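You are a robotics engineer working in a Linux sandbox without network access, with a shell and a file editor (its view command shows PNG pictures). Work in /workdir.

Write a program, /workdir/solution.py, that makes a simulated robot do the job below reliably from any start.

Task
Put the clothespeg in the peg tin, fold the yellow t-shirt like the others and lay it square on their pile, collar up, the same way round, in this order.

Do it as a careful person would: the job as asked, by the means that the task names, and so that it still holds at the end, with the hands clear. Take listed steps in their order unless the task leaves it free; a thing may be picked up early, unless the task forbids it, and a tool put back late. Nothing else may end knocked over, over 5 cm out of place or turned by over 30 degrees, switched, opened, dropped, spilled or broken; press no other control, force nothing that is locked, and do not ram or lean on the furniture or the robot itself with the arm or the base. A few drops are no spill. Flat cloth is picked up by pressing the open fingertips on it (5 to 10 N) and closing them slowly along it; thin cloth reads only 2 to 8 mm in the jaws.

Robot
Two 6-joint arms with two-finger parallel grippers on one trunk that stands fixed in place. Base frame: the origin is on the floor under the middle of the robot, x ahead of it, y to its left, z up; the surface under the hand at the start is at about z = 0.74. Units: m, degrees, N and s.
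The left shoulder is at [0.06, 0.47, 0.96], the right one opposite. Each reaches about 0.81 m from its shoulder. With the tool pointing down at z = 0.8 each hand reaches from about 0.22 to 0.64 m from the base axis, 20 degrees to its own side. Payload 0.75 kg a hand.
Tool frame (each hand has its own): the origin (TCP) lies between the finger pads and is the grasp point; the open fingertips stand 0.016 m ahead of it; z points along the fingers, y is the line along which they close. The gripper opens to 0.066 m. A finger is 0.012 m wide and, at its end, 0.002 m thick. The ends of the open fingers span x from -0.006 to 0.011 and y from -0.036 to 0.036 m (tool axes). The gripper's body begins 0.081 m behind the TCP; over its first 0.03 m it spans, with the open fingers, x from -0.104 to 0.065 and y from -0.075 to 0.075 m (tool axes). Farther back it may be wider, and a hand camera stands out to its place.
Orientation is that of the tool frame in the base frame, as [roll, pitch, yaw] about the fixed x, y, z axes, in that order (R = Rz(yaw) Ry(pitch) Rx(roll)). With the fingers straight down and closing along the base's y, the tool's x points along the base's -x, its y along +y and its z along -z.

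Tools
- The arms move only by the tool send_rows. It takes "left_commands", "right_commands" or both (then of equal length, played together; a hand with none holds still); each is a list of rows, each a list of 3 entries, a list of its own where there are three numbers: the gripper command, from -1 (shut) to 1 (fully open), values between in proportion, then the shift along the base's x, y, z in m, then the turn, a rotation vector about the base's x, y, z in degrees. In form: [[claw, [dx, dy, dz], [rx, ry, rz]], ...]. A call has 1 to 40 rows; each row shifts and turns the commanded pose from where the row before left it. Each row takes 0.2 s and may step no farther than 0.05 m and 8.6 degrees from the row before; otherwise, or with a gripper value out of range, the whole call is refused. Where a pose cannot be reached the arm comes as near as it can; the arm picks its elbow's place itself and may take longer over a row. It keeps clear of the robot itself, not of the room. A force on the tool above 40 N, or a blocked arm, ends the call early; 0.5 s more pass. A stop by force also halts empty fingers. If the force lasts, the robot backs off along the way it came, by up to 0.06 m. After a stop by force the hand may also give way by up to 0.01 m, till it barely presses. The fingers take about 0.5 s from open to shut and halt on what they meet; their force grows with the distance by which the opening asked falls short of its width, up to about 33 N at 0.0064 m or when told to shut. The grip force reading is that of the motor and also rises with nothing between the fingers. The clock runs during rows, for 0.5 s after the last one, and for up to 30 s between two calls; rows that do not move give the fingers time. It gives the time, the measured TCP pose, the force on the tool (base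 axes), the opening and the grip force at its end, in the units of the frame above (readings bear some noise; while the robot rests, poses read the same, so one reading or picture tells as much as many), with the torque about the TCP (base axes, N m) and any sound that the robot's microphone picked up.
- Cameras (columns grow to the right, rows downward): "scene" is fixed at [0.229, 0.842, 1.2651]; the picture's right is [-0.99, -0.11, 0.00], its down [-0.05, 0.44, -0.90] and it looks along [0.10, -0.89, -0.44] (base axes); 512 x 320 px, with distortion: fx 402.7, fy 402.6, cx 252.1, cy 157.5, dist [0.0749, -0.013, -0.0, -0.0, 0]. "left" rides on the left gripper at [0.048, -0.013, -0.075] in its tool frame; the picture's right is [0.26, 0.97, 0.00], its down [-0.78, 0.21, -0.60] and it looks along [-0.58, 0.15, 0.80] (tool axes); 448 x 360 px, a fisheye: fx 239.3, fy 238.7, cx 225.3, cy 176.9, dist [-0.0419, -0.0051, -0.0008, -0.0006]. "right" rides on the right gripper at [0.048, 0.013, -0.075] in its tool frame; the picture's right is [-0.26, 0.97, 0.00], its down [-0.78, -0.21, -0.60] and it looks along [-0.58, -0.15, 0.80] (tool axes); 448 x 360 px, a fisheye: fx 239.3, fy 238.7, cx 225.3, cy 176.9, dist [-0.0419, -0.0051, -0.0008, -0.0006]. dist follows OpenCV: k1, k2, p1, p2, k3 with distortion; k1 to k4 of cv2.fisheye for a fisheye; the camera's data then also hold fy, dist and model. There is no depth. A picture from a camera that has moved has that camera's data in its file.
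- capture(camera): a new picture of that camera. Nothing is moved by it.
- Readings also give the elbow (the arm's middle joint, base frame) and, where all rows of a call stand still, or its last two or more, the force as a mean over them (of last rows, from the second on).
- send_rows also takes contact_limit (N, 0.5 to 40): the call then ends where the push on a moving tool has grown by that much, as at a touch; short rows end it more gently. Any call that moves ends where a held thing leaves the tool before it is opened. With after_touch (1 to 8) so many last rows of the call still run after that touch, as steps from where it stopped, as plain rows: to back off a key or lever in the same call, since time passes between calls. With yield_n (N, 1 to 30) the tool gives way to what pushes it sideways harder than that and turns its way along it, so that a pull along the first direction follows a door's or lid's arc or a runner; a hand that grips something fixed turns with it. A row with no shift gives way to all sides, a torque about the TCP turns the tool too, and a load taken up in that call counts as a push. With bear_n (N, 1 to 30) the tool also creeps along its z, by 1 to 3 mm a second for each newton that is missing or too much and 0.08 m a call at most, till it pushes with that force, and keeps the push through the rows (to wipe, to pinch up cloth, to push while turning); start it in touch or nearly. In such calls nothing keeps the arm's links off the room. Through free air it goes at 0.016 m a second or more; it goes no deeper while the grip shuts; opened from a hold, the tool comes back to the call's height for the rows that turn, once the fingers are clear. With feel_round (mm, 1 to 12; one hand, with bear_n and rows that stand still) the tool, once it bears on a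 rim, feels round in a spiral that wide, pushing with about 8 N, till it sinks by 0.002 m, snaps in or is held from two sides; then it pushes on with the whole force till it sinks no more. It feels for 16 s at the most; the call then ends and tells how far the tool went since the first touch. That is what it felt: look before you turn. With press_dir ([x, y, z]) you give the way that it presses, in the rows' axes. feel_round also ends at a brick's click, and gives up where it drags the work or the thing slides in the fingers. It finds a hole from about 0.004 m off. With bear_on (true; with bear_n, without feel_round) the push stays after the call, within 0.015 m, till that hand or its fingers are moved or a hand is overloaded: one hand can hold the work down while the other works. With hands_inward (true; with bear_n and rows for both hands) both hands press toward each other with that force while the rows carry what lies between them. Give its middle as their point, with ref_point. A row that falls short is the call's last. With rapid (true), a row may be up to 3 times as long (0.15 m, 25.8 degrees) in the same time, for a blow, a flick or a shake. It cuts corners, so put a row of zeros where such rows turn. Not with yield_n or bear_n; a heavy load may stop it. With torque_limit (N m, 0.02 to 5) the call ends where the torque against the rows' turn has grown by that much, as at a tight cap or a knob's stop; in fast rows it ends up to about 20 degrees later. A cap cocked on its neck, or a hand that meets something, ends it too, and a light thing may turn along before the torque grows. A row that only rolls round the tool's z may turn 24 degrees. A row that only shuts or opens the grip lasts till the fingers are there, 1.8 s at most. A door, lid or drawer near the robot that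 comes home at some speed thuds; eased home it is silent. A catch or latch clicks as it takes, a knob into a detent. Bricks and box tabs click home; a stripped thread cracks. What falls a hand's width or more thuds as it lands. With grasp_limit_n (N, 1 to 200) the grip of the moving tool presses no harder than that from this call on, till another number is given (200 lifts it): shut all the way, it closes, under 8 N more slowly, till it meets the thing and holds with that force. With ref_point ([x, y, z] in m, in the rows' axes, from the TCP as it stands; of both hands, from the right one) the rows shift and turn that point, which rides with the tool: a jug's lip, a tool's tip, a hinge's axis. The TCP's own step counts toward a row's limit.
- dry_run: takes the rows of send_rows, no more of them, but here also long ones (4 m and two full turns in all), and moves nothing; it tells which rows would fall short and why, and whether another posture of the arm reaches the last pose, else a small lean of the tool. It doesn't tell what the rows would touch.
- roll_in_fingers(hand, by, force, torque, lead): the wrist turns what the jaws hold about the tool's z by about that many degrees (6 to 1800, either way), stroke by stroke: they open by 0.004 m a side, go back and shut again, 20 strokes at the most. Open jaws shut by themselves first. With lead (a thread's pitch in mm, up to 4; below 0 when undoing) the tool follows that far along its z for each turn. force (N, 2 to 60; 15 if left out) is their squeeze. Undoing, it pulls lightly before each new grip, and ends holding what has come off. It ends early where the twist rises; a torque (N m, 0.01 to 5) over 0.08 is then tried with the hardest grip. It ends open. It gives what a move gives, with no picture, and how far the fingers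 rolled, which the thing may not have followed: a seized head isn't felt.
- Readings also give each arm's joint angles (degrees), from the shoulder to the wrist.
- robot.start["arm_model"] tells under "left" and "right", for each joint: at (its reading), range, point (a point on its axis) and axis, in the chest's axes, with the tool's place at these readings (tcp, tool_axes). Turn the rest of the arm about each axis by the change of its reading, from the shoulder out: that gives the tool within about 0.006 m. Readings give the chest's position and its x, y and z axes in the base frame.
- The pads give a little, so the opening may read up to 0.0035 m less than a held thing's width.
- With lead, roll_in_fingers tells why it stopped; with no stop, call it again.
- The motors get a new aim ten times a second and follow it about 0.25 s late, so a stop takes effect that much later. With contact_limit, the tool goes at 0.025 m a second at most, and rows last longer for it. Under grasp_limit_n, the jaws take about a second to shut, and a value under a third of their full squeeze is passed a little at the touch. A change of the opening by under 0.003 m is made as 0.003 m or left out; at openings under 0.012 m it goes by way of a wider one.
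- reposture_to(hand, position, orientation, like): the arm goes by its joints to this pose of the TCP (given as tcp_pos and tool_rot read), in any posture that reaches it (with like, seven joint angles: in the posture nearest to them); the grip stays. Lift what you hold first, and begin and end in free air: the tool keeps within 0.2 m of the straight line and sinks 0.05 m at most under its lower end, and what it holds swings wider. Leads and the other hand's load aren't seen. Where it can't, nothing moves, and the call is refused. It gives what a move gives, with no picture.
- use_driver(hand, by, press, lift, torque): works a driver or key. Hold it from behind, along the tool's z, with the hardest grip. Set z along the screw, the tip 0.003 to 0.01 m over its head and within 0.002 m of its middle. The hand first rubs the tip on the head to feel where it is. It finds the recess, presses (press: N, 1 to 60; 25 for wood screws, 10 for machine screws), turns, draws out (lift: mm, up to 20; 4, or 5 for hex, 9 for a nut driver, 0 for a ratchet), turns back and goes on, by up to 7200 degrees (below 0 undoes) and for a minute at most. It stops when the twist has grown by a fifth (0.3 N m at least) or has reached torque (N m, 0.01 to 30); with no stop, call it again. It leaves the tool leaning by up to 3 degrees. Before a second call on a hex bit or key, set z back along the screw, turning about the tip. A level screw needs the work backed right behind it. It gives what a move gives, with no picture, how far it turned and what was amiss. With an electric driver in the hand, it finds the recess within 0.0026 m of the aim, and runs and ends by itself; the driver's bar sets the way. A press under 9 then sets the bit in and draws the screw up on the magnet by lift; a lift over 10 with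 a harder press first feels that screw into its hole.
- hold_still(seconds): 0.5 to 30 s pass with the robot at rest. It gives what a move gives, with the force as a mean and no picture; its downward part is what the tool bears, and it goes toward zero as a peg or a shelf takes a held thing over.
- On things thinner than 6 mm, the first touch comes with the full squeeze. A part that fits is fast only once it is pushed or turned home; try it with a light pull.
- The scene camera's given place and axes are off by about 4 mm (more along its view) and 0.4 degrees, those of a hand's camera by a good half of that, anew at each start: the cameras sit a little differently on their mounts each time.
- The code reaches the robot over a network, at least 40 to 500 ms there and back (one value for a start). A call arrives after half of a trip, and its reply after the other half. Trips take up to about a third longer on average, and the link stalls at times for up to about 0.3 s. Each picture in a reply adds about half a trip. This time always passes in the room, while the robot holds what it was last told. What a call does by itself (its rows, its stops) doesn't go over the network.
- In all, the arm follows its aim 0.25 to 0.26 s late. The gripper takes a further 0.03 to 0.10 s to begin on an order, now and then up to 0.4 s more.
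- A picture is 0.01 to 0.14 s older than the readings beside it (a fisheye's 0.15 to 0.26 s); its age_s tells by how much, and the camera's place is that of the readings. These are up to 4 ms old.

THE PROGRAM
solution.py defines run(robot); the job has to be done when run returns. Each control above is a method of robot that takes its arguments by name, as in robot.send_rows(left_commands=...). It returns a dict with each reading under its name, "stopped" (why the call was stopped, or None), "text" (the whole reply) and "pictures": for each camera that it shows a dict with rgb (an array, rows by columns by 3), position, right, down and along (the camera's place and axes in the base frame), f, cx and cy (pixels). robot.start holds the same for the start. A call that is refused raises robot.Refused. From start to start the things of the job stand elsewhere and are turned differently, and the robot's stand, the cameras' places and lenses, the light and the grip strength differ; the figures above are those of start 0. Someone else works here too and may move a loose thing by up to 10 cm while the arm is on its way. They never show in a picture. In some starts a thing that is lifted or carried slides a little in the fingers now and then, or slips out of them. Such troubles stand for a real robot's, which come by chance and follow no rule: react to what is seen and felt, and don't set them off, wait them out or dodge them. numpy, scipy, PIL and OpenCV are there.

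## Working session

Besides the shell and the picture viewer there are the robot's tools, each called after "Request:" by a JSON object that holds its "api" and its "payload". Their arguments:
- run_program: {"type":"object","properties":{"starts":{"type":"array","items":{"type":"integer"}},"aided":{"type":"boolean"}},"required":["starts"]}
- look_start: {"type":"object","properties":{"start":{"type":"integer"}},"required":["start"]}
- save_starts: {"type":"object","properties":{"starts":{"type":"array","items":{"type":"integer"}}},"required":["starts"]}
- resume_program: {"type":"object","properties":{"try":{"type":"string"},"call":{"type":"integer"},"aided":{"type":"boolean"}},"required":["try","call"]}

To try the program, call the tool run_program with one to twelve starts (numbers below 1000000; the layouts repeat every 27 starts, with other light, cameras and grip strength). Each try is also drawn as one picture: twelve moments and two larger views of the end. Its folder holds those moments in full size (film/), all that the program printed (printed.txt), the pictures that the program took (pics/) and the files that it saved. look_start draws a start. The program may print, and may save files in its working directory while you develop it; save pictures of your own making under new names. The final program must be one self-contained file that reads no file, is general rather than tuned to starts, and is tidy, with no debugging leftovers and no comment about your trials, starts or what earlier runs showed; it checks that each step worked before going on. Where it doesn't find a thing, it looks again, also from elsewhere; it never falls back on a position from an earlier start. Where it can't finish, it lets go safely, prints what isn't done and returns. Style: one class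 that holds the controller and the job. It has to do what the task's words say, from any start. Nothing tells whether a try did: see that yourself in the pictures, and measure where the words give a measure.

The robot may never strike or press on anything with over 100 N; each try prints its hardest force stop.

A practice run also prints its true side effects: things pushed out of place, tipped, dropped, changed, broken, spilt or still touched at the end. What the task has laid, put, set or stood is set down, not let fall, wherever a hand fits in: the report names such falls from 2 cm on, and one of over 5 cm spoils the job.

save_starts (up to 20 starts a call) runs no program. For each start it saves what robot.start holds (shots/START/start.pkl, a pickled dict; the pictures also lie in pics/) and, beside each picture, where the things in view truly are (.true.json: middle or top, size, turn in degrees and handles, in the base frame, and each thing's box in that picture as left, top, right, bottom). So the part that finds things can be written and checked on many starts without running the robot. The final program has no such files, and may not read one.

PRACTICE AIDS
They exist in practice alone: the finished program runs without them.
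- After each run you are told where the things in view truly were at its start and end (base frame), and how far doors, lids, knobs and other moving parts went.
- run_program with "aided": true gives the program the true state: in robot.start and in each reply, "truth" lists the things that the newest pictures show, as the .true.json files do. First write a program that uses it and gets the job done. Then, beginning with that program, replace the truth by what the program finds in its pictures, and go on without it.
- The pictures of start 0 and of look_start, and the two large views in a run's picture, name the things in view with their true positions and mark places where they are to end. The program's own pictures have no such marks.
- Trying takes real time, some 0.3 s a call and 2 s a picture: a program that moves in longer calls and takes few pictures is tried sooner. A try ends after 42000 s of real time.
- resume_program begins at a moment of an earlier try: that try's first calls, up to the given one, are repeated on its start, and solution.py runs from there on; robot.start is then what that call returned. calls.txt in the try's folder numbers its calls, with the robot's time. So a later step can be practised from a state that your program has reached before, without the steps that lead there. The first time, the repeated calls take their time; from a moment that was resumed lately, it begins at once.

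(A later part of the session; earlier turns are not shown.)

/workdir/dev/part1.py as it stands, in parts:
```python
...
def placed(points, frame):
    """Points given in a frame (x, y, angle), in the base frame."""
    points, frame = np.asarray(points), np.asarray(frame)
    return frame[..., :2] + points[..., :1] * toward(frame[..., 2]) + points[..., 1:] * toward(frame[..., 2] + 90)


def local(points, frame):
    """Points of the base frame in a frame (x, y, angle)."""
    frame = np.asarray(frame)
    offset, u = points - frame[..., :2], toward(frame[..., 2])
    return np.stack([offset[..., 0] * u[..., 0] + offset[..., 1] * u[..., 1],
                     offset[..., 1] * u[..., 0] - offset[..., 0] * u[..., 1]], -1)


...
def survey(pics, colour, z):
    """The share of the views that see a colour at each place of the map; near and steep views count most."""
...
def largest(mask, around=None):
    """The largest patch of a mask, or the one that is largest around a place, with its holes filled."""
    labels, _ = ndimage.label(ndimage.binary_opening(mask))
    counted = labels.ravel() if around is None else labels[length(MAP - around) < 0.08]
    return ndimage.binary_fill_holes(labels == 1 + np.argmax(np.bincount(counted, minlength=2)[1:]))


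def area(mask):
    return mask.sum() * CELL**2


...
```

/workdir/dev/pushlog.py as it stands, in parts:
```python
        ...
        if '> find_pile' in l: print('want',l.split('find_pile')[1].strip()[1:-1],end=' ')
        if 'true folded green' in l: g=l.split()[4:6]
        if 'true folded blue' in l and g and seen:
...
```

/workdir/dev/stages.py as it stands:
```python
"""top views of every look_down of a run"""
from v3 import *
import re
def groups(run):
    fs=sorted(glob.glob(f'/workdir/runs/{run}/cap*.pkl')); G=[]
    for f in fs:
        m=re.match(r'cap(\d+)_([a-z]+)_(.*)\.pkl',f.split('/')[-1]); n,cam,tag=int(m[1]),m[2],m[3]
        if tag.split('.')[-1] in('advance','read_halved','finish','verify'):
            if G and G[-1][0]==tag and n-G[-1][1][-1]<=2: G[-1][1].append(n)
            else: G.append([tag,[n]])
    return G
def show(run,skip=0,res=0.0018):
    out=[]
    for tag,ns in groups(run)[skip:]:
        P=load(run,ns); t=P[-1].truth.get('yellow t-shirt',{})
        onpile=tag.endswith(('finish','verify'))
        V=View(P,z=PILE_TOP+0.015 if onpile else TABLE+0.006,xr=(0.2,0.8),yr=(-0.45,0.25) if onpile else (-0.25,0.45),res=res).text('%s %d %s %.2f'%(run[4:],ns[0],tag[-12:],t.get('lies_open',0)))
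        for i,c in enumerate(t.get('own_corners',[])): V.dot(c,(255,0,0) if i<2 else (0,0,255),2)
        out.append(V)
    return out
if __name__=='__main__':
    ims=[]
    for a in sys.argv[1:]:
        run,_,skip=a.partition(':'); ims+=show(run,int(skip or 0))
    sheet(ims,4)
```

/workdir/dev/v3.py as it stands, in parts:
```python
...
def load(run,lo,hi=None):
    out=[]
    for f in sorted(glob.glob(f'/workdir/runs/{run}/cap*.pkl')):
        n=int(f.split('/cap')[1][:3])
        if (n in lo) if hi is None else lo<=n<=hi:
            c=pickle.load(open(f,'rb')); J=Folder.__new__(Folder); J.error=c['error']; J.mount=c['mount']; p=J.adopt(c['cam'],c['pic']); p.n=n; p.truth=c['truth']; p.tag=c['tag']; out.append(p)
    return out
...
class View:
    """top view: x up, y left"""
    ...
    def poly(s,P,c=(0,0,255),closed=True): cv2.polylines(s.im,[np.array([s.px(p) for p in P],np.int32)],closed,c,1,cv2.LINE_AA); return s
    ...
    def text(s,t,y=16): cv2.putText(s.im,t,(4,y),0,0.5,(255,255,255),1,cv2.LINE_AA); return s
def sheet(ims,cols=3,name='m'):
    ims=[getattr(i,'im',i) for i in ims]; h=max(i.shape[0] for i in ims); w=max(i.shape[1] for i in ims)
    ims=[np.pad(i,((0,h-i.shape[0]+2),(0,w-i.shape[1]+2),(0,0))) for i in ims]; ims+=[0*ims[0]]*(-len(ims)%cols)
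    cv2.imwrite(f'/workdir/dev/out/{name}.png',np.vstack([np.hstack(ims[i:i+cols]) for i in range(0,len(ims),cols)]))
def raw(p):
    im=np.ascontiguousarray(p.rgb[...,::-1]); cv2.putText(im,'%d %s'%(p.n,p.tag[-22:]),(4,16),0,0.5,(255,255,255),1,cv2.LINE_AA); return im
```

View /workdir/dev/out/m.png

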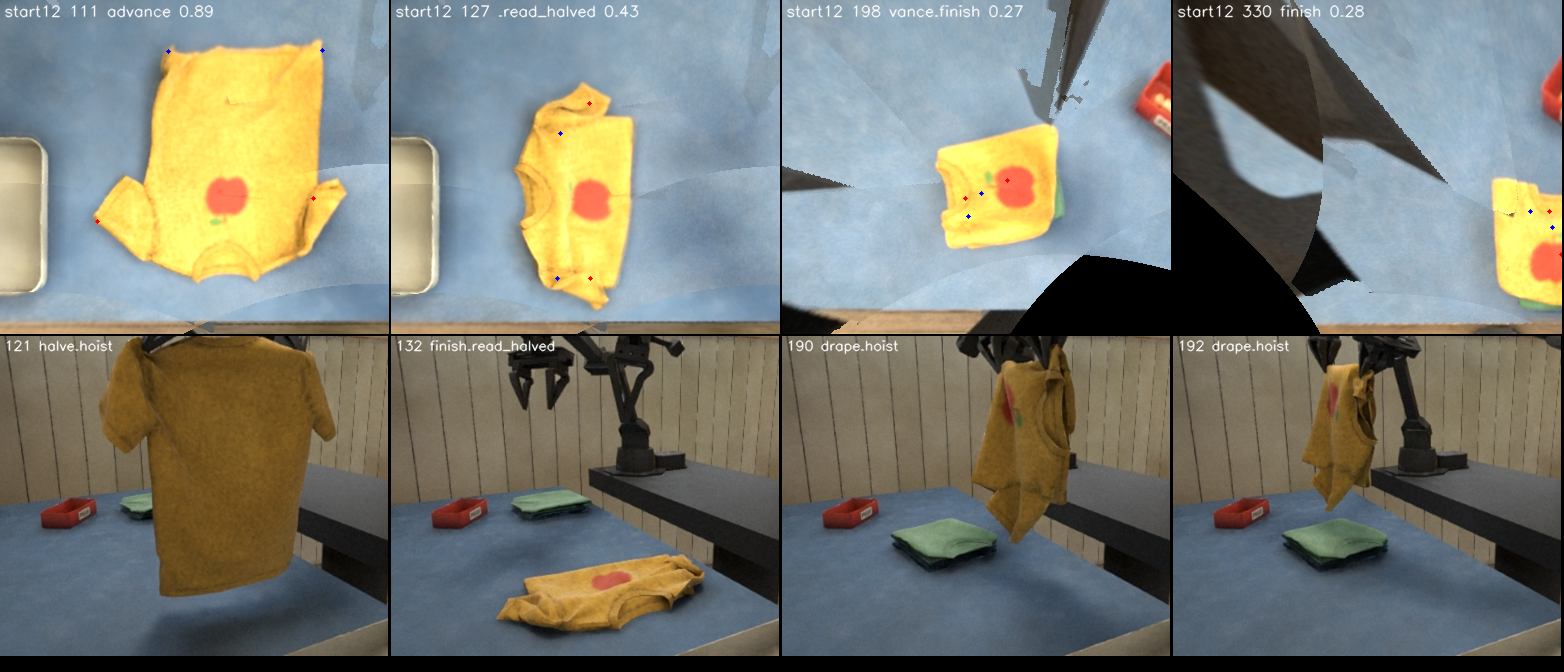

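```bash
cd /workdir/dev; cat > final.py <<'E'
"""close views of the bundle on the pile"""
from stages import *
def final(run,which=None):
    ims=[]
    G=[g for g in groups(run) if g[0].endswith(('finish','verify'))]
    for tag,ns in (G if which is None else [G[i] for i in which]):
        P=load(run,ns); T=P[-1].truth; g=T['folded green t-shirt']; c=np.array(g['centre'][:2]); y=T['yellow t-shirt']
        V=View(P,PILE_TOP+0.018,xr=(c[0]-0.16,c[0]+0.16),yr=(c[1]-0.2,c[1]+0.2),res=0.32/360)
        V.im=(V.im/1.15).astype(np.uint8); fr=np.r_[c,g['yaw']+90]
        V.poly(placed(np.array([[1,1],[1,-1],[-1,-1],[-1,1]])*[0.1145,0.0945],fr),(0,255,0))
        m=largest(survey(P,'yellow',PILE_TOP+0.015)>0.5); Q=local(MAP[m],fr); lo,hi=np.percentile(Q,[0.2,99.8],0)+[[-0.002],[0.002]]
        V.text('%s %d top %.3f'%(run,ns[0],y['top_z'])).text('along %.0f %.0f across %.0f %.0f fill %.2f'%(lo[0]*1e3,hi[0]*1e3,lo[1]*1e3,hi[1]*1e3,area(m)/np.prod(hi-lo)),34)
        ims+=[V,raw(P[0]),raw(P[-1])]
    return ims
if __name__=='__main__':
    sheet([i for r in sys.argv[1:] for i in final(r)],3)
E
python3 final.py 022_start12; grep "best_push\|STOP\|stopped in\|true folded green" ../runs/022_start12/log.txt | sed 's/real [0-9]*\/\([0-9]*\)/t\1/; s/| l \[0.34,0.42,1.04\][^|]*//; s/np.float64//; s/(cpu.*//; s/stopped in row.*one/STOP/; s/      true folded//' | cut -c1-170 | tail -n +22 | grep -v '!' | paste - - | cut -c1-220
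```

```text
 green t-shirt [0.493,-0.247,0.771] 9.0	      best_push [('right', '[0.427, -0.142, 280.75]', '[0.424, -0.155, 283.614]'), (6.7)] 
 green t-shirt [0.494,-0.258,0.771] 11.0	      best_push [('right', '[0.553, -0.361, 102.152]', '[0.558, -0.335, 107.882]'), (6.3)] 
 green t-shirt [0.492,-0.252,0.771] 12.0	      best_push [('right', '[0.553, -0.352, 104.014]', '[0.557, -0.326, 109.744]'), (6.1)] 
 green t-shirt [0.487,-0.241,0.771] 13.0	      best_push [('right', '[0.55, -0.34, 104.7]', '[0.552, -0.327, 107.565]'), (6.2)] 
 green t-shirt [0.487,-0.241,0.771] 13.0	      best_push [('right', '[0.551, -0.34, 105.213]', '[0.553, -0.327, 108.077]'), (6.1)] 
 green t-shirt [0.484,-0.236,0.771] 14.0	      best_push [('right', '[0.412, -0.136, 284.845]', '[0.41, -0.149, 287.71]'), (6.0)] 
 green t-shirt [0.488,-0.249,0.771] 16.0	      best_push [('right', '[0.434, -0.135, 277.123]', '[0.432, -0.157, 279.988]'), (5.5)] 
 green t-shirt [0.492,-0.264,0.771] 14.0	      best_push [('right', '[0.496, -0.143, 285.15]', '[0.499, -0.486, 204.936]'), (4.8)] 
 green t-shirt [0.392,-0.517,0.771] -50.0	      best_push [('right', '[0.408, -0.615, 130.882]', '[0.337, -0.557, 110.829]'), (3.9)] 
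 green t-shirt [0.353,-0.454,0.771] -67.0	      best_push [('right', '[0.355, -0.348, 294.661]', '[0.388, -0.39, 283.202]'), (3.2)] 
#295 return_pile.push [571.1 s,4 rows,t3069] STOP	 green t-shirt [0.356,-0.464,0.771] -70.0
      best_push [('right', '[0.366, -0.358, 290.368]', '[0.39, -0.391, 281.773]'), (3.2)] 	 green t-shirt [0.357,-0.487,0.771] -76.0
      best_push [('right', '[0.353, -0.389, 284.732]', '[0.371, -0.429, 279.003]'), (3.4)] 	#309 return_pile.push [600.8 s,4 rows,t3245] STOP
 green t-shirt [0.357,-0.487,0.771] -76.0	      best_push [('right', '[0.355, -0.389, 283.629]', '[0.375, -0.44, 276.467]'), (3.4)] 
#316 return_pile.push [616.2 s,4 rows,t3299] STOP	 green t-shirt [0.358,-0.512,0.771] -82.0
      best_push [('right', '[0.34, -0.599, 97.61]', '[0.325, -0.547, 90.448]'), (3.3)] 	 green t-shirt [0.356,-0.447,0.771] -87.0
 green t-shirt [0.356,-0.447,0.771] -87.0	
```

View /workdir/dev/out/m.png

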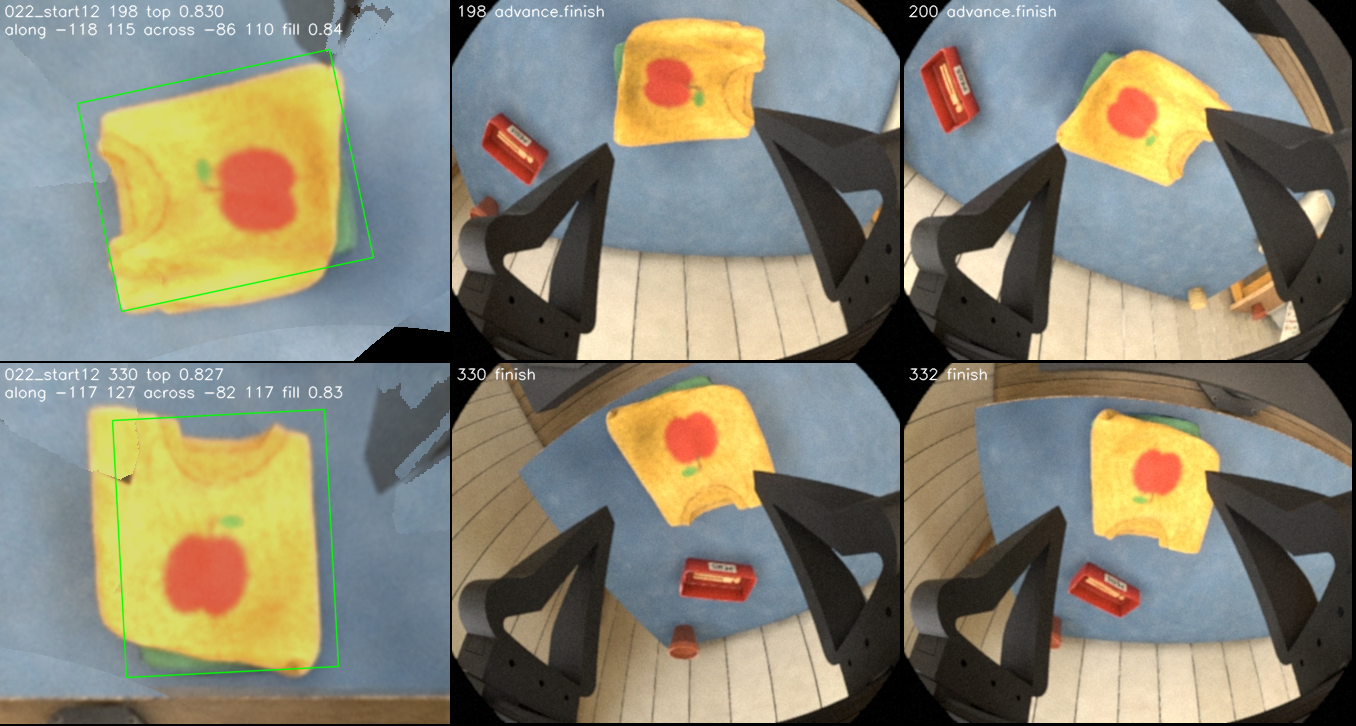

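```bash
cd /workdir/dev; cat t_plan.py; cat fake.py | cut -c1-250; cat t_push.py | cut -c1-250
```

```text
from t_push import *
import job
L={3:((.466,-.482,3),(.711,-.341,-73),.324),26:((.377,-.443,5),(.607,-.356,-82),.224)}
def lay(k):
    if k in L: return L[k]
    T=layout(k); g,t=T['folded green t-shirt'],T['wash tin']
    return (*g['centre'][:2],g['yaw']+90),(*t['top'][:2],t['yaw']),{8:.372,12:.212,2:.24,5:.22,7:.26,6:.264}.get(k,.275)
rng=np.random.default_rng(0)
for k in map(int,sys.argv[1:]):
  for ang in (90,-90):
    pile,tin,E=lay(k); J=Folder(Fake(0)); J.edge=E
    J.things={'pile':block(pile,FOLDED,PILE_TOP),'tin':block(tin,TIN,RIM+0.005),'tray':block([0.45,0.535,0],TRAY,RIM)}
    J.table=depth_in(painted(np.array([[E,-0.76],[0.95,-0.76],[0.95,0.63],[E,0.63]]))); J.homes={'pile':np.array(pile)}
    o=np.array([max(0.44,E+0.135),MIDDLE-0.012])+(0-0.088-HALF_FOLD)*toward(ang); fr=np.r_[o,ang]
    sh=painted(placed(SHIRT,fr))&(local(MAP,fr)[...,0]>HALF_FOLD); halved=SimpleNamespace(frame=fr,fold=HALF_FOLD,mask=sh,top='left' if ang>0 else 'right')
    cache={}; pg=job.push_guide
    def guide(e,r,t):
        key=e.__name__
        if key not in cache: t0=time.time(); cache[key]=pg(e,r,t); cache['t']=time.time()-t0
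        return cache[key]
    job.push_guide=guide; log=[]; clear=[]
    J.push=lambda h,p: log.append(h[0])
    def find(near):
        f=J.things['pile'].frame=near+rng.normal(size=3)*[0.008,0.008,3.5]; clear.append(distance_to(J.things['tin'],at(placed(dense(FOLDED*1.07),f),TABLE)).min())
    J.find_pile=find; res=[]; ends=[]
    for rep in range(20):
        J.things['pile'].frame=np.array(pile); r=[]
        for step in (lambda:J.fetch_pile(halved),J.return_pile):
            log.clear()
            try: step(); r+=[len(log),log.count('l')]
            except RuntimeError: r+=[99,0]
            if len(r)==2: ends.append(J.things['pile'].frame*[1,1,0]+[0,0,wrap(J.things['pile'].frame[2])])
        res.append(r)
    res=np.array(res); job.push_guide=pg
    print(k,ang,'fetch med %d max %d | back med %d max %d fails %d left %.1f | at'%(np.median(res[:,0]),res[:,0].max(),np.median(res[:,2]),res[:,2].max(),(res[:,2]==99).sum(),res[:,3].mean()),np.mean(ends,0).round(2),'tin gap p5 %.3f'%np.percentile(clear,5),'guide %.1f s'%cache['t'],flush=True)
"""A kinematic stand-in: follows rows exactly; checks row limits and notes joint extremes."""
import sys,pickle,json; sys.path.insert(0,'/workdir/dev')
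from job import *
class Refused(Exception): pass
class Fake:
    Refused=Refused
    def __init__(s,k=0):
        s.start=pickle.load(open(f'/workdir/shots/{k}/start.pkl','rb')); s.state=dict(s.start)
        s.q={h:np.radians(np.delete(s.start[h+'_joint angles'],2)) for h in SIDE}; s.pose={h:forward(h,s.q[h]) for h in SIDE}; s.rows=0; s.notes=[]; s.things=[]
    def balls(s,h):
        p,R=s.pose[h]; return np.r_[np.c_[HAND_BALLS[:,:3]@R.T+p,HAND_BALLS[:,3]],np.c_[np.linspace(p-R[:,2]*HAND,elbow(h,s.q[h]),8),np.full(8,0.033)]]
    def send_rows(s,**kw):
        n=len(next(iter(kw.values()))); assert n<=40; s.rows+=n+2.5
        for i in range(n):
            for h in SIDE:
                if h+'_commands' not in kw: continue
                g,d,r=kw[h+'_commands'][i]; assert length(np.array(d))<=0.05 and length(np.array(r))<=8.6 and abs(g)<=1,(g,d,r)
                p,R=s.pose[h]; s.pose[h]=p,R=p+d,Rotation.from_rotvec(r,degrees=True).as_matrix()@R
                q=inverse(h,p,R); jump=np.degrees(abs(q-s.q[h])).max(); s.q[h]=q; q=np.degrees(q)
                if strain(h,p,R)>0.004: s.notes.append('%s strain %.3f'%(h,strain(h,p,R)))
                if jump>35: s.notes.append('%s jump %.0f'%(h,jump))
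                if q[4]<12: s.notes.append('%s q5 %.0f'%(h,q[4]))
                if abs(q[5])>175: s.notes.append('%s q6 %.0f'%(h,q[5]))
                if abs(q[3])>120: s.notes.append('%s q4 %.0f'%(h,q[3]))
                s.state[h+'_joint angles']=np.insert(q,2,0).tolist(); s.state[h+'_gripper_width']=max(0.004,(g+1)*0.033)
            a,b=s.balls('left'),s.balls('right'); gap=np.min(length(a[:,None,:3]-b[:,:3])-a[:,None,3]-b[:,3])
            if gap<0.005: s.notes.append('gap %.3f'%gap)
            for h,B in zip(SIDE,(a,b)):
                for box in (STAND,*s.things):
                    d=min(distance_to(box,B[2:])-B[2:,3])
                    if d<0.003: s.notes.append('%s box%.2f %.3f'%(h,box.top,d))
                if min(B[2:,2]-B[2:,3])<TABLE+0.003: s.notes.append('%s table'%h)
        s.state.update(stopped=None,text=''); return dict(s.state)
    def capture(s,camera): return dict(pictures={camera:s.start['pictures'][camera]})
from fake import *
import glob,time,collections
def layout(k):
    T={}
    for f in glob.glob(f'/workdir/shots/{k}/pics/*.true.json'):
        for t in json.load(open(f))['things']: T[t['name']]=t
    return T
def make(k):
    T=layout(k); E={8:.372,12:.212,2:.24,5:.22}.get(k,.27); r=Fake(k); J=Folder(r)
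    g,tin,tr=T['folded green t-shirt'],T['wash tin'],T['washing tray']
    J.things={'pile':block([*g['centre'][:2],g['yaw']+90],FOLDED,PILE_TOP),'tin':block([*tin.get('centre',tin.get('top'))[:2],tin['yaw']],TIN,RIM+0.005),'tray':block([0.45,0.535,0],TRAY,RIM)}
    J.table=depth_in(painted(np.array([[E,-0.72],[0.95,-0.72],[0.95,0.63],[E,0.63]]))); J.edge=E
    J.homes={'pile':J.things['pile'].frame.copy()}; r.things=[J.things['tin'],J.things['tray']]
    def find(near): J.things['pile'].frame=near; print('.',end='')
    J.find_pile=find
    J.move(J.parked(*SIDE)); r.notes=[]
    return J,r
import job
_st=job.stance; faults=[]
def st(*a,**k):
    r=_st(*a,**k); faults.append((r.fault,r.effort)); return r
job.stance=st
def notes(r,what):
    print('   fault/effort',np.max(faults+[(0,0)],0).round(4),end=''); faults.clear()
    print('  ',what,'t=%.0f'%(r.rows*0.2),dict(collections.Counter(' '.join(n.split()[:-1]) for n in r.notes)),sorted(set(r.notes))[:3]); r.notes=[]; r.rows=0
if __name__=='__main__':
  for k in map(int,sys.argv[1:]):
    for ang in (90,-90):
        J,r=make(k); print(k,ang,J.homes['pile'],J.things['tin'].frame)
        o=np.array([max(0.44,J.edge+0.135),MIDDLE-0.012])+(0-0.088-HALF_FOLD)*toward(ang); fr=np.r_[o,ang]
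        sh=painted(placed(SHIRT,fr))&(local(MAP,fr)[...,0]>HALF_FOLD)
        halved=SimpleNamespace(frame=fr,fold=HALF_FOLD,mask=sh,top='left' if ang>0 else 'right')
        t=time.time()
        try:
            J.fetch_pile(halved); notes(r,'fetch'); r.things.append(J.things['pile']); J.drape(halved); notes(r,'drape'); r.things.pop(); J.return_pile(); notes(r,'back')
        except RuntimeError as e: print('   FAIL',e)
        print('   cpu %.0f'%(time.time()-t))
```

```bash
cd /workdir; ls; ls dev; wc -l dev/part*.py dev/job.py; cat solution.py; cat dev/mk.sh
```

```text
dev
pics
runs
shots
solution.py
start0
__pycache__
both.py
core.py
dev.py
devjob.py
ed.py
exp.py
exp2.py
exp3.py
fake.py
final.py
job.py
lib.py
mk.sh
montage.py
orth.py
out
part1.py
part2.py
part2_v1.py
part3.py
part3_v1.py
pushfit.py
pushlog.py
reg.py
scenes.py
see.py
sheet.py
show.sh
stages.py
stiff.py
t.py
t_cal.py
t_cal2.py
t_plan.py
t_push.py
t_sh.py
v2.py
v3.py
view.py
   418 dev/part1.py
   163 dev/part2.py
   169 dev/part2_v1.py
   715 dev/part3.py
   726 dev/part3_v1.py
  1296 dev/job.py
  3487 total
import sys; sys.path.insert(0,'/workdir/dev')
from dev import *
def run(robot):
    s=dev(robot,'/workdir/runs/021_start12/109_take_shoulders.sav',peek=True); s.layings=1
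    s.attempt(s.advance)
    s.attempt(s.return_pile)
    s.robot.tags.append('finish'); s.flaws(s.look_at('right',s.things['pile'].frame))
#!/bin/bash
cd /workdir/dev; cat part1.py part2.py $(ls part3.py 2>/dev/null) > job.py
```

```bash
cd /workdir; cat dev/part1.py
```

```text
"""Puts the clothespeg in its tin, then folds the yellow t-shirt onto the pile of the others.

The shirt is opened out and laid face up, folded in half, and draped on the pile so that both of its sides turn
under. That takes both hands, so the tray and the pile are shifted for the while and put back at the end.
"""
from itertools import combinations, product
from types import SimpleNamespace

import cv2
import numpy as np
from scipy import ndimage
from scipy.optimize import least_squares
from scipy.spatial.transform import Rotation

TABLE, RIM, PILE_TOP = 0.74, 0.78, 0.782
MIDDLE = 0.1
OPEN, SHUT = 1.0, -1.0
SIDE = {"left": 1, "right": -1}
OTHER = {"left": "right", "right": "left"}

UPPER_ARM, FOREARM, HAND, ELBOW_BEND = 0.3058, 0.3, 0.1997, np.radians(11.27)
FINGERTIP, REACH = 0.016, 0.594
DOWN = np.diag([-1.0, 1.0, -1.0])
FLANGE = np.array([[0, 0, 1.0], [0, 1, 0], [-1, 0, 0]])
PALM_BALLS = [[0, y, -0.096, 0.023] for y in np.linspace(-0.06, 0.06, 6)] + [
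    [0, 0, -0.13, 0.033], [0, 0, -0.165, 0.033], [-0.05, 0, -0.115, 0.022], [-0.082, 0, -0.118, 0.03],
    [0.05, 0, -0.08, 0.022]]
HAND_BALLS = np.array([[0, 0, -0.015, 0.02], [0, 0, -0.055, 0.03]] + PALM_BALLS)

CELL = 0.004
MAP_X, MAP_Y = np.meshgrid(np.arange(0.12, 1.0, CELL), np.arange(-0.8, 0.8, CELL), indexing="ij")
MAP = np.stack([MAP_X, MAP_Y], -1)

# One half of each outline, as (along, across). A shirt's collar points along; the flat shirt's origin is on its hem.
SHIRT, FOLDED, TRAY, TIN = (np.concatenate([half, np.array(half)[::-1] * [1, -1]]) for half in (
    [[0.407, 0], [0.42, 0.06], [0.379, 0.14], [0.305, 0.25], [0.225, 0.2], [0.24, 0.153], [0, 0.146]],
    [[0.096, 0], [0.106, 0.052], [0.095, 0.062], [0.085, 0.088], [-0.095, 0.083], [-0.106, 0.07]],
    [[0.135, 0.1], [0.12, 0.115], [-0.12, 0.115], [-0.135, 0.1]],
    [[0.08, 0.042], [-0.08, 0.042]]))
SHIRT_LENGTH, APPLE, APPLE_AREA = 0.42, 0.277, 0.0031
SHOULDER, HALF_FOLD, SIDE_FOLD = np.array([0.386, 0.127]), 0.2, 0.085


# ---------------------------------------------------------------- geometry

def wrap(angle, period=360):
    return (angle + period / 2) % period - period / 2


def hinge(x):
    return np.maximum(x, 0)


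def length(v):
    return np.linalg.norm(v, axis=-1)


def unit(v):
    return np.asarray(v, float) / (length(v) + 1e-12)


def bearing(v):
    return np.degrees(np.arctan2(v[1], v[0]))


def toward(angle):
    return np.stack([np.cos(np.radians(angle)), np.sin(np.radians(angle))], -1)


def at(xy, z):
    xy = np.asarray(xy, float)[..., :2]
    return np.concatenate([xy, np.full(xy.shape[:-1] + (1,), z)], -1)


def placed(points, frame):
    """Points given in a frame (x, y, angle), in the base frame."""
    points, frame = np.asarray(points), np.asarray(frame)
    return frame[..., :2] + points[..., :1] * toward(frame[..., 2]) + points[..., 1:] * toward(frame[..., 2] + 90)


def local(points, frame):
    """Points of the base frame in a frame (x, y, angle)."""
    frame = np.asarray(frame)
    offset, u = points - frame[..., :2], toward(frame[..., 2])
    return np.stack([offset[..., 0] * u[..., 0] + offset[..., 1] * u[..., 1],
                     offset[..., 1] * u[..., 0] - offset[..., 0] * u[..., 1]], -1)


def about(axis, radians):
    c, s, i, j = np.cos(radians), np.sin(radians), (axis + 1) % 3, (axis + 2) % 3
    R = np.eye(3)
    R[i, i], R[i, j], R[j, i], R[j, j] = c, -s, s, c
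    return R


def leaning(lean, azimuth):
    """The rotation that swings a downward tool's tip toward the azimuth."""
    turn = about(2, np.radians(azimuth))
    return turn @ about(1, -np.radians(lean)) @ turn.T


def tool(yaw=0, lean=0, azimuth=None):
    """A downward tool whose camera looks toward yaw; its jaws close across that."""
    return leaning(lean, yaw if azimuth is None else azimuth) @ about(2, np.radians(yaw)) @ DOWN


def jaws(opening):
    return opening / 0.033 - 1


def block(frame, outline, top):
    """A thing that stands in the way, as a box around its outline."""
    return SimpleNamespace(frame=np.array(frame), half=np.max(outline, 0), top=top)


def distance_to(box, points):
    beside = length(hinge(abs(local(points[..., :2], box.frame)) - box.half))
    return np.hypot(beside, hinge(points[..., 2] - box.top))


STAND = block([-0.1, 0, 0], [[0.3, 0.6]], 0.83)


# ---------------------------------------------------------------- the arms

def shoulder(hand):
    return np.array([0.06, 0.47 * SIDE[hand], 0.96])


def heading(hand, p):
    return bearing(np.asarray(p)[:2] - shoulder(hand)[:2])


def radius(hand, p):
    return length(np.asarray(p)[..., :2] - shoulder(hand)[:2])


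def easy_yaw(hand, p, yaw):
    """Of yaw and its opposite, the one that needs the lesser roll of the wrist."""
    return heading(hand, p) + wrap(yaw - heading(hand, p), 180)


def elbow(hand, q):
    return shoulder(hand) + (about(2, -SIDE[hand] * q[0]) @ about(1, q[1] + ELBOW_BEND))[:, 2] * UPPER_ARM


def forward(hand, q):
    s = SIDE[hand]
    fore = about(2, -s * q[0]) @ about(1, q[1] + q[2] - np.pi / 2)
    wrist = fore @ about(0, -s * q[3]) @ about(1, q[4]) @ about(0, -s * q[5])
    return elbow(hand, q) + fore[:, 0] * FOREARM + wrist[:, 0] * HAND, wrist @ FLANGE


def inverse(hand, p, R):
    s = SIDE[hand]
    w = p - R[:, 2] * HAND - shoulder(hand)
    d = np.sqrt(w @ w)
    waist = np.arctan2(w[1], w[0])
    rise = np.arccos(min(1, (UPPER_ARM**2 + d * d - FOREARM**2) / (2 * UPPER_ARM * d)))
    inner = np.arccos(max(-1, (UPPER_ARM**2 + FOREARM**2 - d * d) / (2 * UPPER_ARM * FOREARM)))
    q1 = np.arctan2(np.hypot(w[0], w[1]), w[2]) - rise - ELBOW_BEND
    q2 = np.pi - inner + ELBOW_BEND
    M = (about(2, waist) @ about(1, q1 + q2 - np.pi / 2)).T @ R @ FLANGE.T
    return np.array([-s * waist, q1, q2, -s * np.arctan2(M[1, 0], -M[2, 0]),
                     np.arctan2(np.hypot(M[1, 0], M[2, 0]), M[0, 0]), -s * np.arctan2(M[0, 1], M[0, 2])])


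def strain(hand, p, R):
    """Above zero where the pose lies beyond the arm's reach or the wrist's bend."""
    q = np.degrees(inverse(hand, p, R))
    return max(length(p - R[:, 2] * HAND - shoulder(hand)) - REACH, (q[4] - 120) * 0.003, (q[1] - 67) * 0.0015)


def within_reach(hand, p, R):
    """The pose, leaned outward by as little as reach asks, and drawn in if that is not enough."""
    if strain(hand, p, R) <= 0:
        return p, R
    azimuth, offset = heading(hand, p), p - shoulder(hand)
    present = np.degrees(np.arctan2(R[:2, 2] @ toward(azimuth), -R[2, 2]))
    low, high = 0, max(0, np.degrees(np.arctan2(np.hypot(*offset[:2]), -offset[2])) - 26 - present)
    for _ in range(9):
        middle = (low + high) / 2
        low, high = (low, middle) if strain(hand, p, leaning(middle, azimuth) @ R) <= 0 else (middle, high)
    R = leaning(high, azimuth) @ R
    for _ in range(40):
        excess = strain(hand, p, R)
        if excess <= 1e-4:
            break
        p = p - at(toward(azimuth), 0) * excess
    return p, R


def stance(tips, yaws, things, give, lean=0, seed=None):
    """Tool poses for given fingertips that are in reach and keep clear of each other and of the things.

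    Each tool twists away from its yaw, and leans along and across it, by as little as it must; give weighs these.
    """
    def poses(x):
        turns = {hand: leaning(across, yaws[hand] + 90) @ tool(yaws[hand] + twist, lean + along, yaws[hand])
                 for hand, (twist, along, across) in zip(tips, x.reshape(-1, 3))}
        return {hand: dict(p=tips[hand] - R[:, 2] * FINGERTIP, R=R) for hand, R in turns.items()}

    def faults(x):
        found, hulls = [], []
        for hand, pose in poses(x).items():
            p, R = pose["p"], pose["R"]
            q, wrist = inverse(hand, p, R), p - R[:, 2] * HAND
            balls = np.r_[np.c_[HAND_BALLS[:, :3] @ R.T + p, HAND_BALLS[:, 3]],
                          np.c_[np.linspace(wrist, elbow(hand, q), 8), np.full(8, 0.033)]]
            q, body = np.degrees(q), balls[2:]
            found += [length(wrist - shoulder(hand)) - REACH + 0.003, (q[1] - 66) * 0.0015, (q[4] - 118) * 0.002,
                      (22 - q[4]) * 0.001, (abs(q[3]) - 100) * 0.0003, (abs(q[5]) - 168) * 0.001,
                      TABLE + 0.012 - min(body[:, 2] - body[:, 3])]
            found += [0.014 - min(distance_to(box, body) - body[:, 3]) for box in (STAND, *things)]
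            hulls.append(balls)
        if len(hulls) == 2:
            a, b = hulls
            found.append(0.018 - np.min(length(a[:, None, :3] - b[:, :3]) - a[:, None, 3] - b[:, 3]))
        return hinge(np.array(found))

    weights = np.tile(give, len(tips))
    x = np.zeros(len(weights)) if seed is None else seed
    if faults(0 * x).any():
        for softness in (0.01, 0.003, 0.001):
            x = least_squares(lambda y: np.r_[(y - 100) / weights, faults(y - 100) / softness], x + 100,
                              x_scale=10, diff_step=2e-3, max_nfev=12, ftol=1e-3).x - 100
    else:
        x = 0 * x
    return SimpleNamespace(poses=poses(x), turns=x, effort=length(x / weights), fault=faults(x).max())


# ---------------------------------------------------------------- pictures

def picture(data):
    u, _, v = np.linalg.svd(np.array([data["right"], data["down"], data["along"]], float).T)
    return SimpleNamespace(
        rgb=np.asarray(data["rgb"]), position=np.array(data["position"], float), R=u @ v, colours=None,
        focal=np.array([data["f"], data.get("fy", data["f"])]), centre=np.array([data["cx"], data["cy"]]),
        dist=np.array(data.get("dist", np.zeros(5)), float), fisheye=data.get("model") == "fisheye")


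def project(pic, points):
    c = (points - pic.position) @ pic.R
    r = np.hypot(c[..., 0], c[..., 1]) + 1e-12
    t = np.arctan2(r, c[..., 2]) if pic.fisheye else r / np.maximum(c[..., 2], 1e-3)
    terms = pic.dist[:4] if pic.fisheye else pic.dist[[0, 1, 4]]
    bent = t * np.polyval(np.r_[terms[::-1], 1], np.minimum(t * t, 2.2))
    return c[..., :2] * (bent / r)[..., None] * pic.focal + pic.centre


def rectify(pic, image, z):
    """The image as seen from straight above, for what lies at height z."""
    uv = project(pic, at(MAP, z)).astype(np.float32)
    return cv2.remap(np.asarray(image, np.float32), uv[..., 0], uv[..., 1], cv2.INTER_LINEAR)


def table_pixels(pic):
    rgb = cv2.GaussianBlur(pic.rgb.astype(np.float32), (0, 0), 1.2)
    light = rgb.sum(2) + 1
    blue = (rgb[..., 2] - rgb[..., 0]) / light
    sure = (blue > 0.06) & (light > 150)
    if not sure.any():
        return sure
    return (blue > 0.55 * np.median(blue[sure])) & (light > 0.55 * np.median(light[sure]))


def table_grain(pic):
    """The table top's mottling on the map, and where it is seen."""
    sight = at(MAP, TABLE) - pic.position
    sight /= length(sight)[..., None]
    seen = rectify(pic, ndimage.binary_erosion(table_pixels(pic), iterations=3), TABLE) > 0.99
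    seen = (seen & (sight @ pic.R[:, 2] > 0.45) & (sight[..., 2] < -0.33)).astype(np.float32)
    grey = np.log(cv2.GaussianBlur(pic.rgb.astype(np.float32), (0, 0), 0.8) @ np.float32([0.45, 0.4, 0.15]) + 5)
    grey = rectify(pic, grey, TABLE) * seen
    fine, coarse = (cv2.GaussianBlur(grey, (0, 0), s) / (cv2.GaussianBlur(seen, (0, 0), s) + 1e-4) for s in (0.9, 3))
    grain = (fine - coarse) * seen
    spread = 1.48 * np.median(abs(grain[seen > 0])) + 1e-6 if seen.any() else 1
    return np.clip(grain / spread, -2.5, 2.5).astype(np.float32), seen


def match_grain(first, second, search, half=14, stride=12):
    """Pairs of map points at which two pictures show the same patch of the table."""
    (a, seen_a), (b, seen_b) = first, second
    size, pad = 2 * half + 1, half + search
    usable = (cv2.blur(seen_a, (size, size)) > 0.6) & (cv2.blur(seen_b, (size, size)) > 0.4)
    a, b, pairs = np.pad(a, half), np.pad(b, pad), []
    for i, j in np.argwhere(usable[::stride, ::stride]) * stride:
        score = cv2.matchTemplate(b[i:i + 2 * pad + 1, j:j + 2 * pad + 1], a[i:i + size, j:j + size], cv2.TM_CCORR)
        _, best, _, (v, u) = cv2.minMaxLoc(score)
        if not (0 < u < 2 * search and 0 < v < 2 * search) or best < 0.2 * size**2:
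            continue
        before, after = score[[u - 1, u], [v, v - 1]], score[[u + 1, u], [v, v + 1]]
        shift = np.array([u, v]) - search + 0.5 * (before - after) / (before + after - 2 * best - 1e-6)
        score[max(0, u - 3):u + 4, max(0, v - 3):v + 4] = 0
        if score.max() < 0.72 * best:
            pairs.append([MAP[i, j], MAP[i, j] + shift * CELL])
    return np.reshape(pairs, (-1, 2, 2))


def colours(pic):
    """Sort a picture's pixels by their tint against the table's; the robot's own dark parts are not clear."""
    rgb = cv2.GaussianBlur(pic.rgb.astype(np.float32), (0, 0), 0.7) + 3
    warm, green = np.log(rgb[..., 0] / rgb[..., 2]), np.log(rgb[..., 1] / np.sqrt(rgb[..., 0] * rgb[..., 2]))
    table = table_pixels(pic)
    table = table if table.sum() > 500 else np.ones_like(table)
    warm, green = warm - min(np.median(warm[table]), -0.2), green - np.clip(np.median(green[table]), -0.03, 0.05)
    light = rgb.max(2) / np.median(rgb.max(2)[table])
    core = (warm > 0.78) & (green > np.maximum(0.125, 0.11 * warm)) & (light > 0.3)
    yellow = ndimage.binary_dilation(core, iterations=3) & (warm > 0.66) & (green > 0.07)
    dark = (light < 0.62) & (abs(warm - 0.35) < 0.25) & (abs(green) < 0.1) | (light < 0.2)
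    dark = ndimage.binary_dilation(ndimage.binary_opening(dark, iterations=2), iterations=3)
    return {"yellow": yellow, "clear": ~dark, "red": (warm > 0.6) & (green < -0.22),
            "green": (green > 0.13) & (abs(warm - 0.35) < 0.3) & (light > 0.3),
            "table": (warm < 0.19) & (abs(green) < 0.1) & (light > 0.3),
            "pale": (warm > 0.28) & (warm < 1.2) & (abs(green - 0.02) < 0.13) & (light > 0.6) & ~yellow}


def survey(pics, colour, z):
    """The share of the views that see a colour at each place of the map; near and steep views count most."""
    votes, weights = 0, 1e-9
    for pic in pics:
        pic.colours = pic.colours or colours(pic)
        sight = at(MAP, z) - pic.position
        distance = length(sight)
        clear, found = np.moveaxis(rectify(pic, np.dstack([pic.colours["clear"], pic.colours[colour]]), z), -1, 0)
        weight = (clear > 0.99) * (sight @ pic.R[:, 2] > 0.3 * distance) * sight[..., 2]**6 / distance**8
        votes, weights = votes + weight * found, weights + weight
    return votes / weights


# ---------------------------------------------------------------- shapes on the map

def largest(mask, around=None):
    """The largest patch of a mask, or the one that is largest around a place, with its holes filled."""
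    labels, _ = ndimage.label(ndimage.binary_opening(mask))
    counted = labels.ravel() if around is None else labels[length(MAP - around) < 0.08]
    return ndimage.binary_fill_holes(labels == 1 + np.argmax(np.bincount(counted, minlength=2)[1:]))


def area(mask):
    return mask.sum() * CELL**2


def overlap(a, b):
    return (a & b).sum() / max(1, (a | b).sum())


def painted(polygon):
    image = np.zeros(MAP_X.shape, np.uint8)
    cv2.fillPoly(image, [np.round((polygon - MAP[0, 0])[:, ::-1] / CELL * 16).astype(np.int32)], 1, shift=4)
    return image > 0


def border(mask):
    contours, _ = cv2.findContours(mask.astype(np.uint8), cv2.RETR_EXTERNAL, cv2.CHAIN_APPROX_NONE)
    columns, rows = max(contours, key=len)[:, 0].T
    return MAP[rows, columns]


def convex(points):
    return cv2.convexHull(points.astype(np.float32))[:, 0].astype(float)


def hull_of(mask):
    return painted(convex(border(mask))) if mask.any() else mask


def dense(polygon, step=0.006):
    return np.concatenate([np.linspace(a, b, int(length(b - a) / step + 0.5), endpoint=False)
                           for a, b in zip(polygon, np.roll(polygon, -1, 0))])


def depth_in(mask):
    """The distance from a mask's edge, above zero inside it."""
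    return (ndimage.distance_transform_edt(mask) - ndimage.distance_transform_edt(~mask) - mask + 0.5) * CELL


def lookup(field, points, order=1):
    return ndimage.map_coordinates(field, np.moveaxis((points - MAP[0, 0]) / CELL, -1, 0), order=order, mode="nearest")


def settle(misses, start, scales=(0.02, 0.005)):
    """Adjust frames (x, y, angle, ...) until most of the misses vanish; give them and their cost."""
    x, size = np.array(start, float), np.resize([0.01, 0.01, 3], len(start))
    for scale in scales:
        result = least_squares(lambda y: misses(x + (y - 10) * size), np.full(len(x), 10.0), loss="cauchy",
                               f_scale=scale, diff_step=0.01, max_nfev=15)
        x = x + (result.x - 10) * size
    return x, result.cost


def fit_outline(mask, points, middle, angles):
    """The frame at which an outline's points lie best on a mask's edge, and the share of them that do."""
    depth = depth_in(mask)
    frame, _ = min((settle(lambda x: lookup(depth, placed(points, x)), [*middle, angle]) for angle in angles),
                   key=lambda fit: fit[1])
    return frame, np.mean(abs(lookup(depth, placed(points, frame))) < 0.01)


def find_thing(mask, outline, angles=range(0, 360, 45)):
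    mask = largest(mask)
    if area(mask) < 0.5 * area(painted(outline + 0.5)):
        return None
    frame, share = fit_outline(mask, dense(outline), MAP[mask].mean(0), angles)
    return frame if share > 0.55 else None


def find_peg(pale, ground, where):
    """The best match for a pale bar of the peg's size with nothing but the ground around it: (score, frame)."""
    cells = np.stack(np.mgrid[-20:21, -20:21], -1) * CELL
    pale, ground, best = pale.astype(np.float32), ground.astype(np.float32), (0, np.zeros(3))
    for angle in range(0, 180, 6):
        beyond = np.max(abs(local(cells, [0, 0, angle])) - [0.055, 0.008], -1)
        bar, ring = (np.float32(part / part.sum()) for part in (beyond < 0, abs(beyond - 0.012) < 0.005))
        score = (cv2.filter2D(pale, -1, bar - ring) * hinge(2 * cv2.filter2D(ground, -1, ring) - 1)) * where
        if score.max() > best[0]:
            best = (score.max(), np.r_[MAP.reshape(-1, 2)[score.argmax()], angle])
    return best
```

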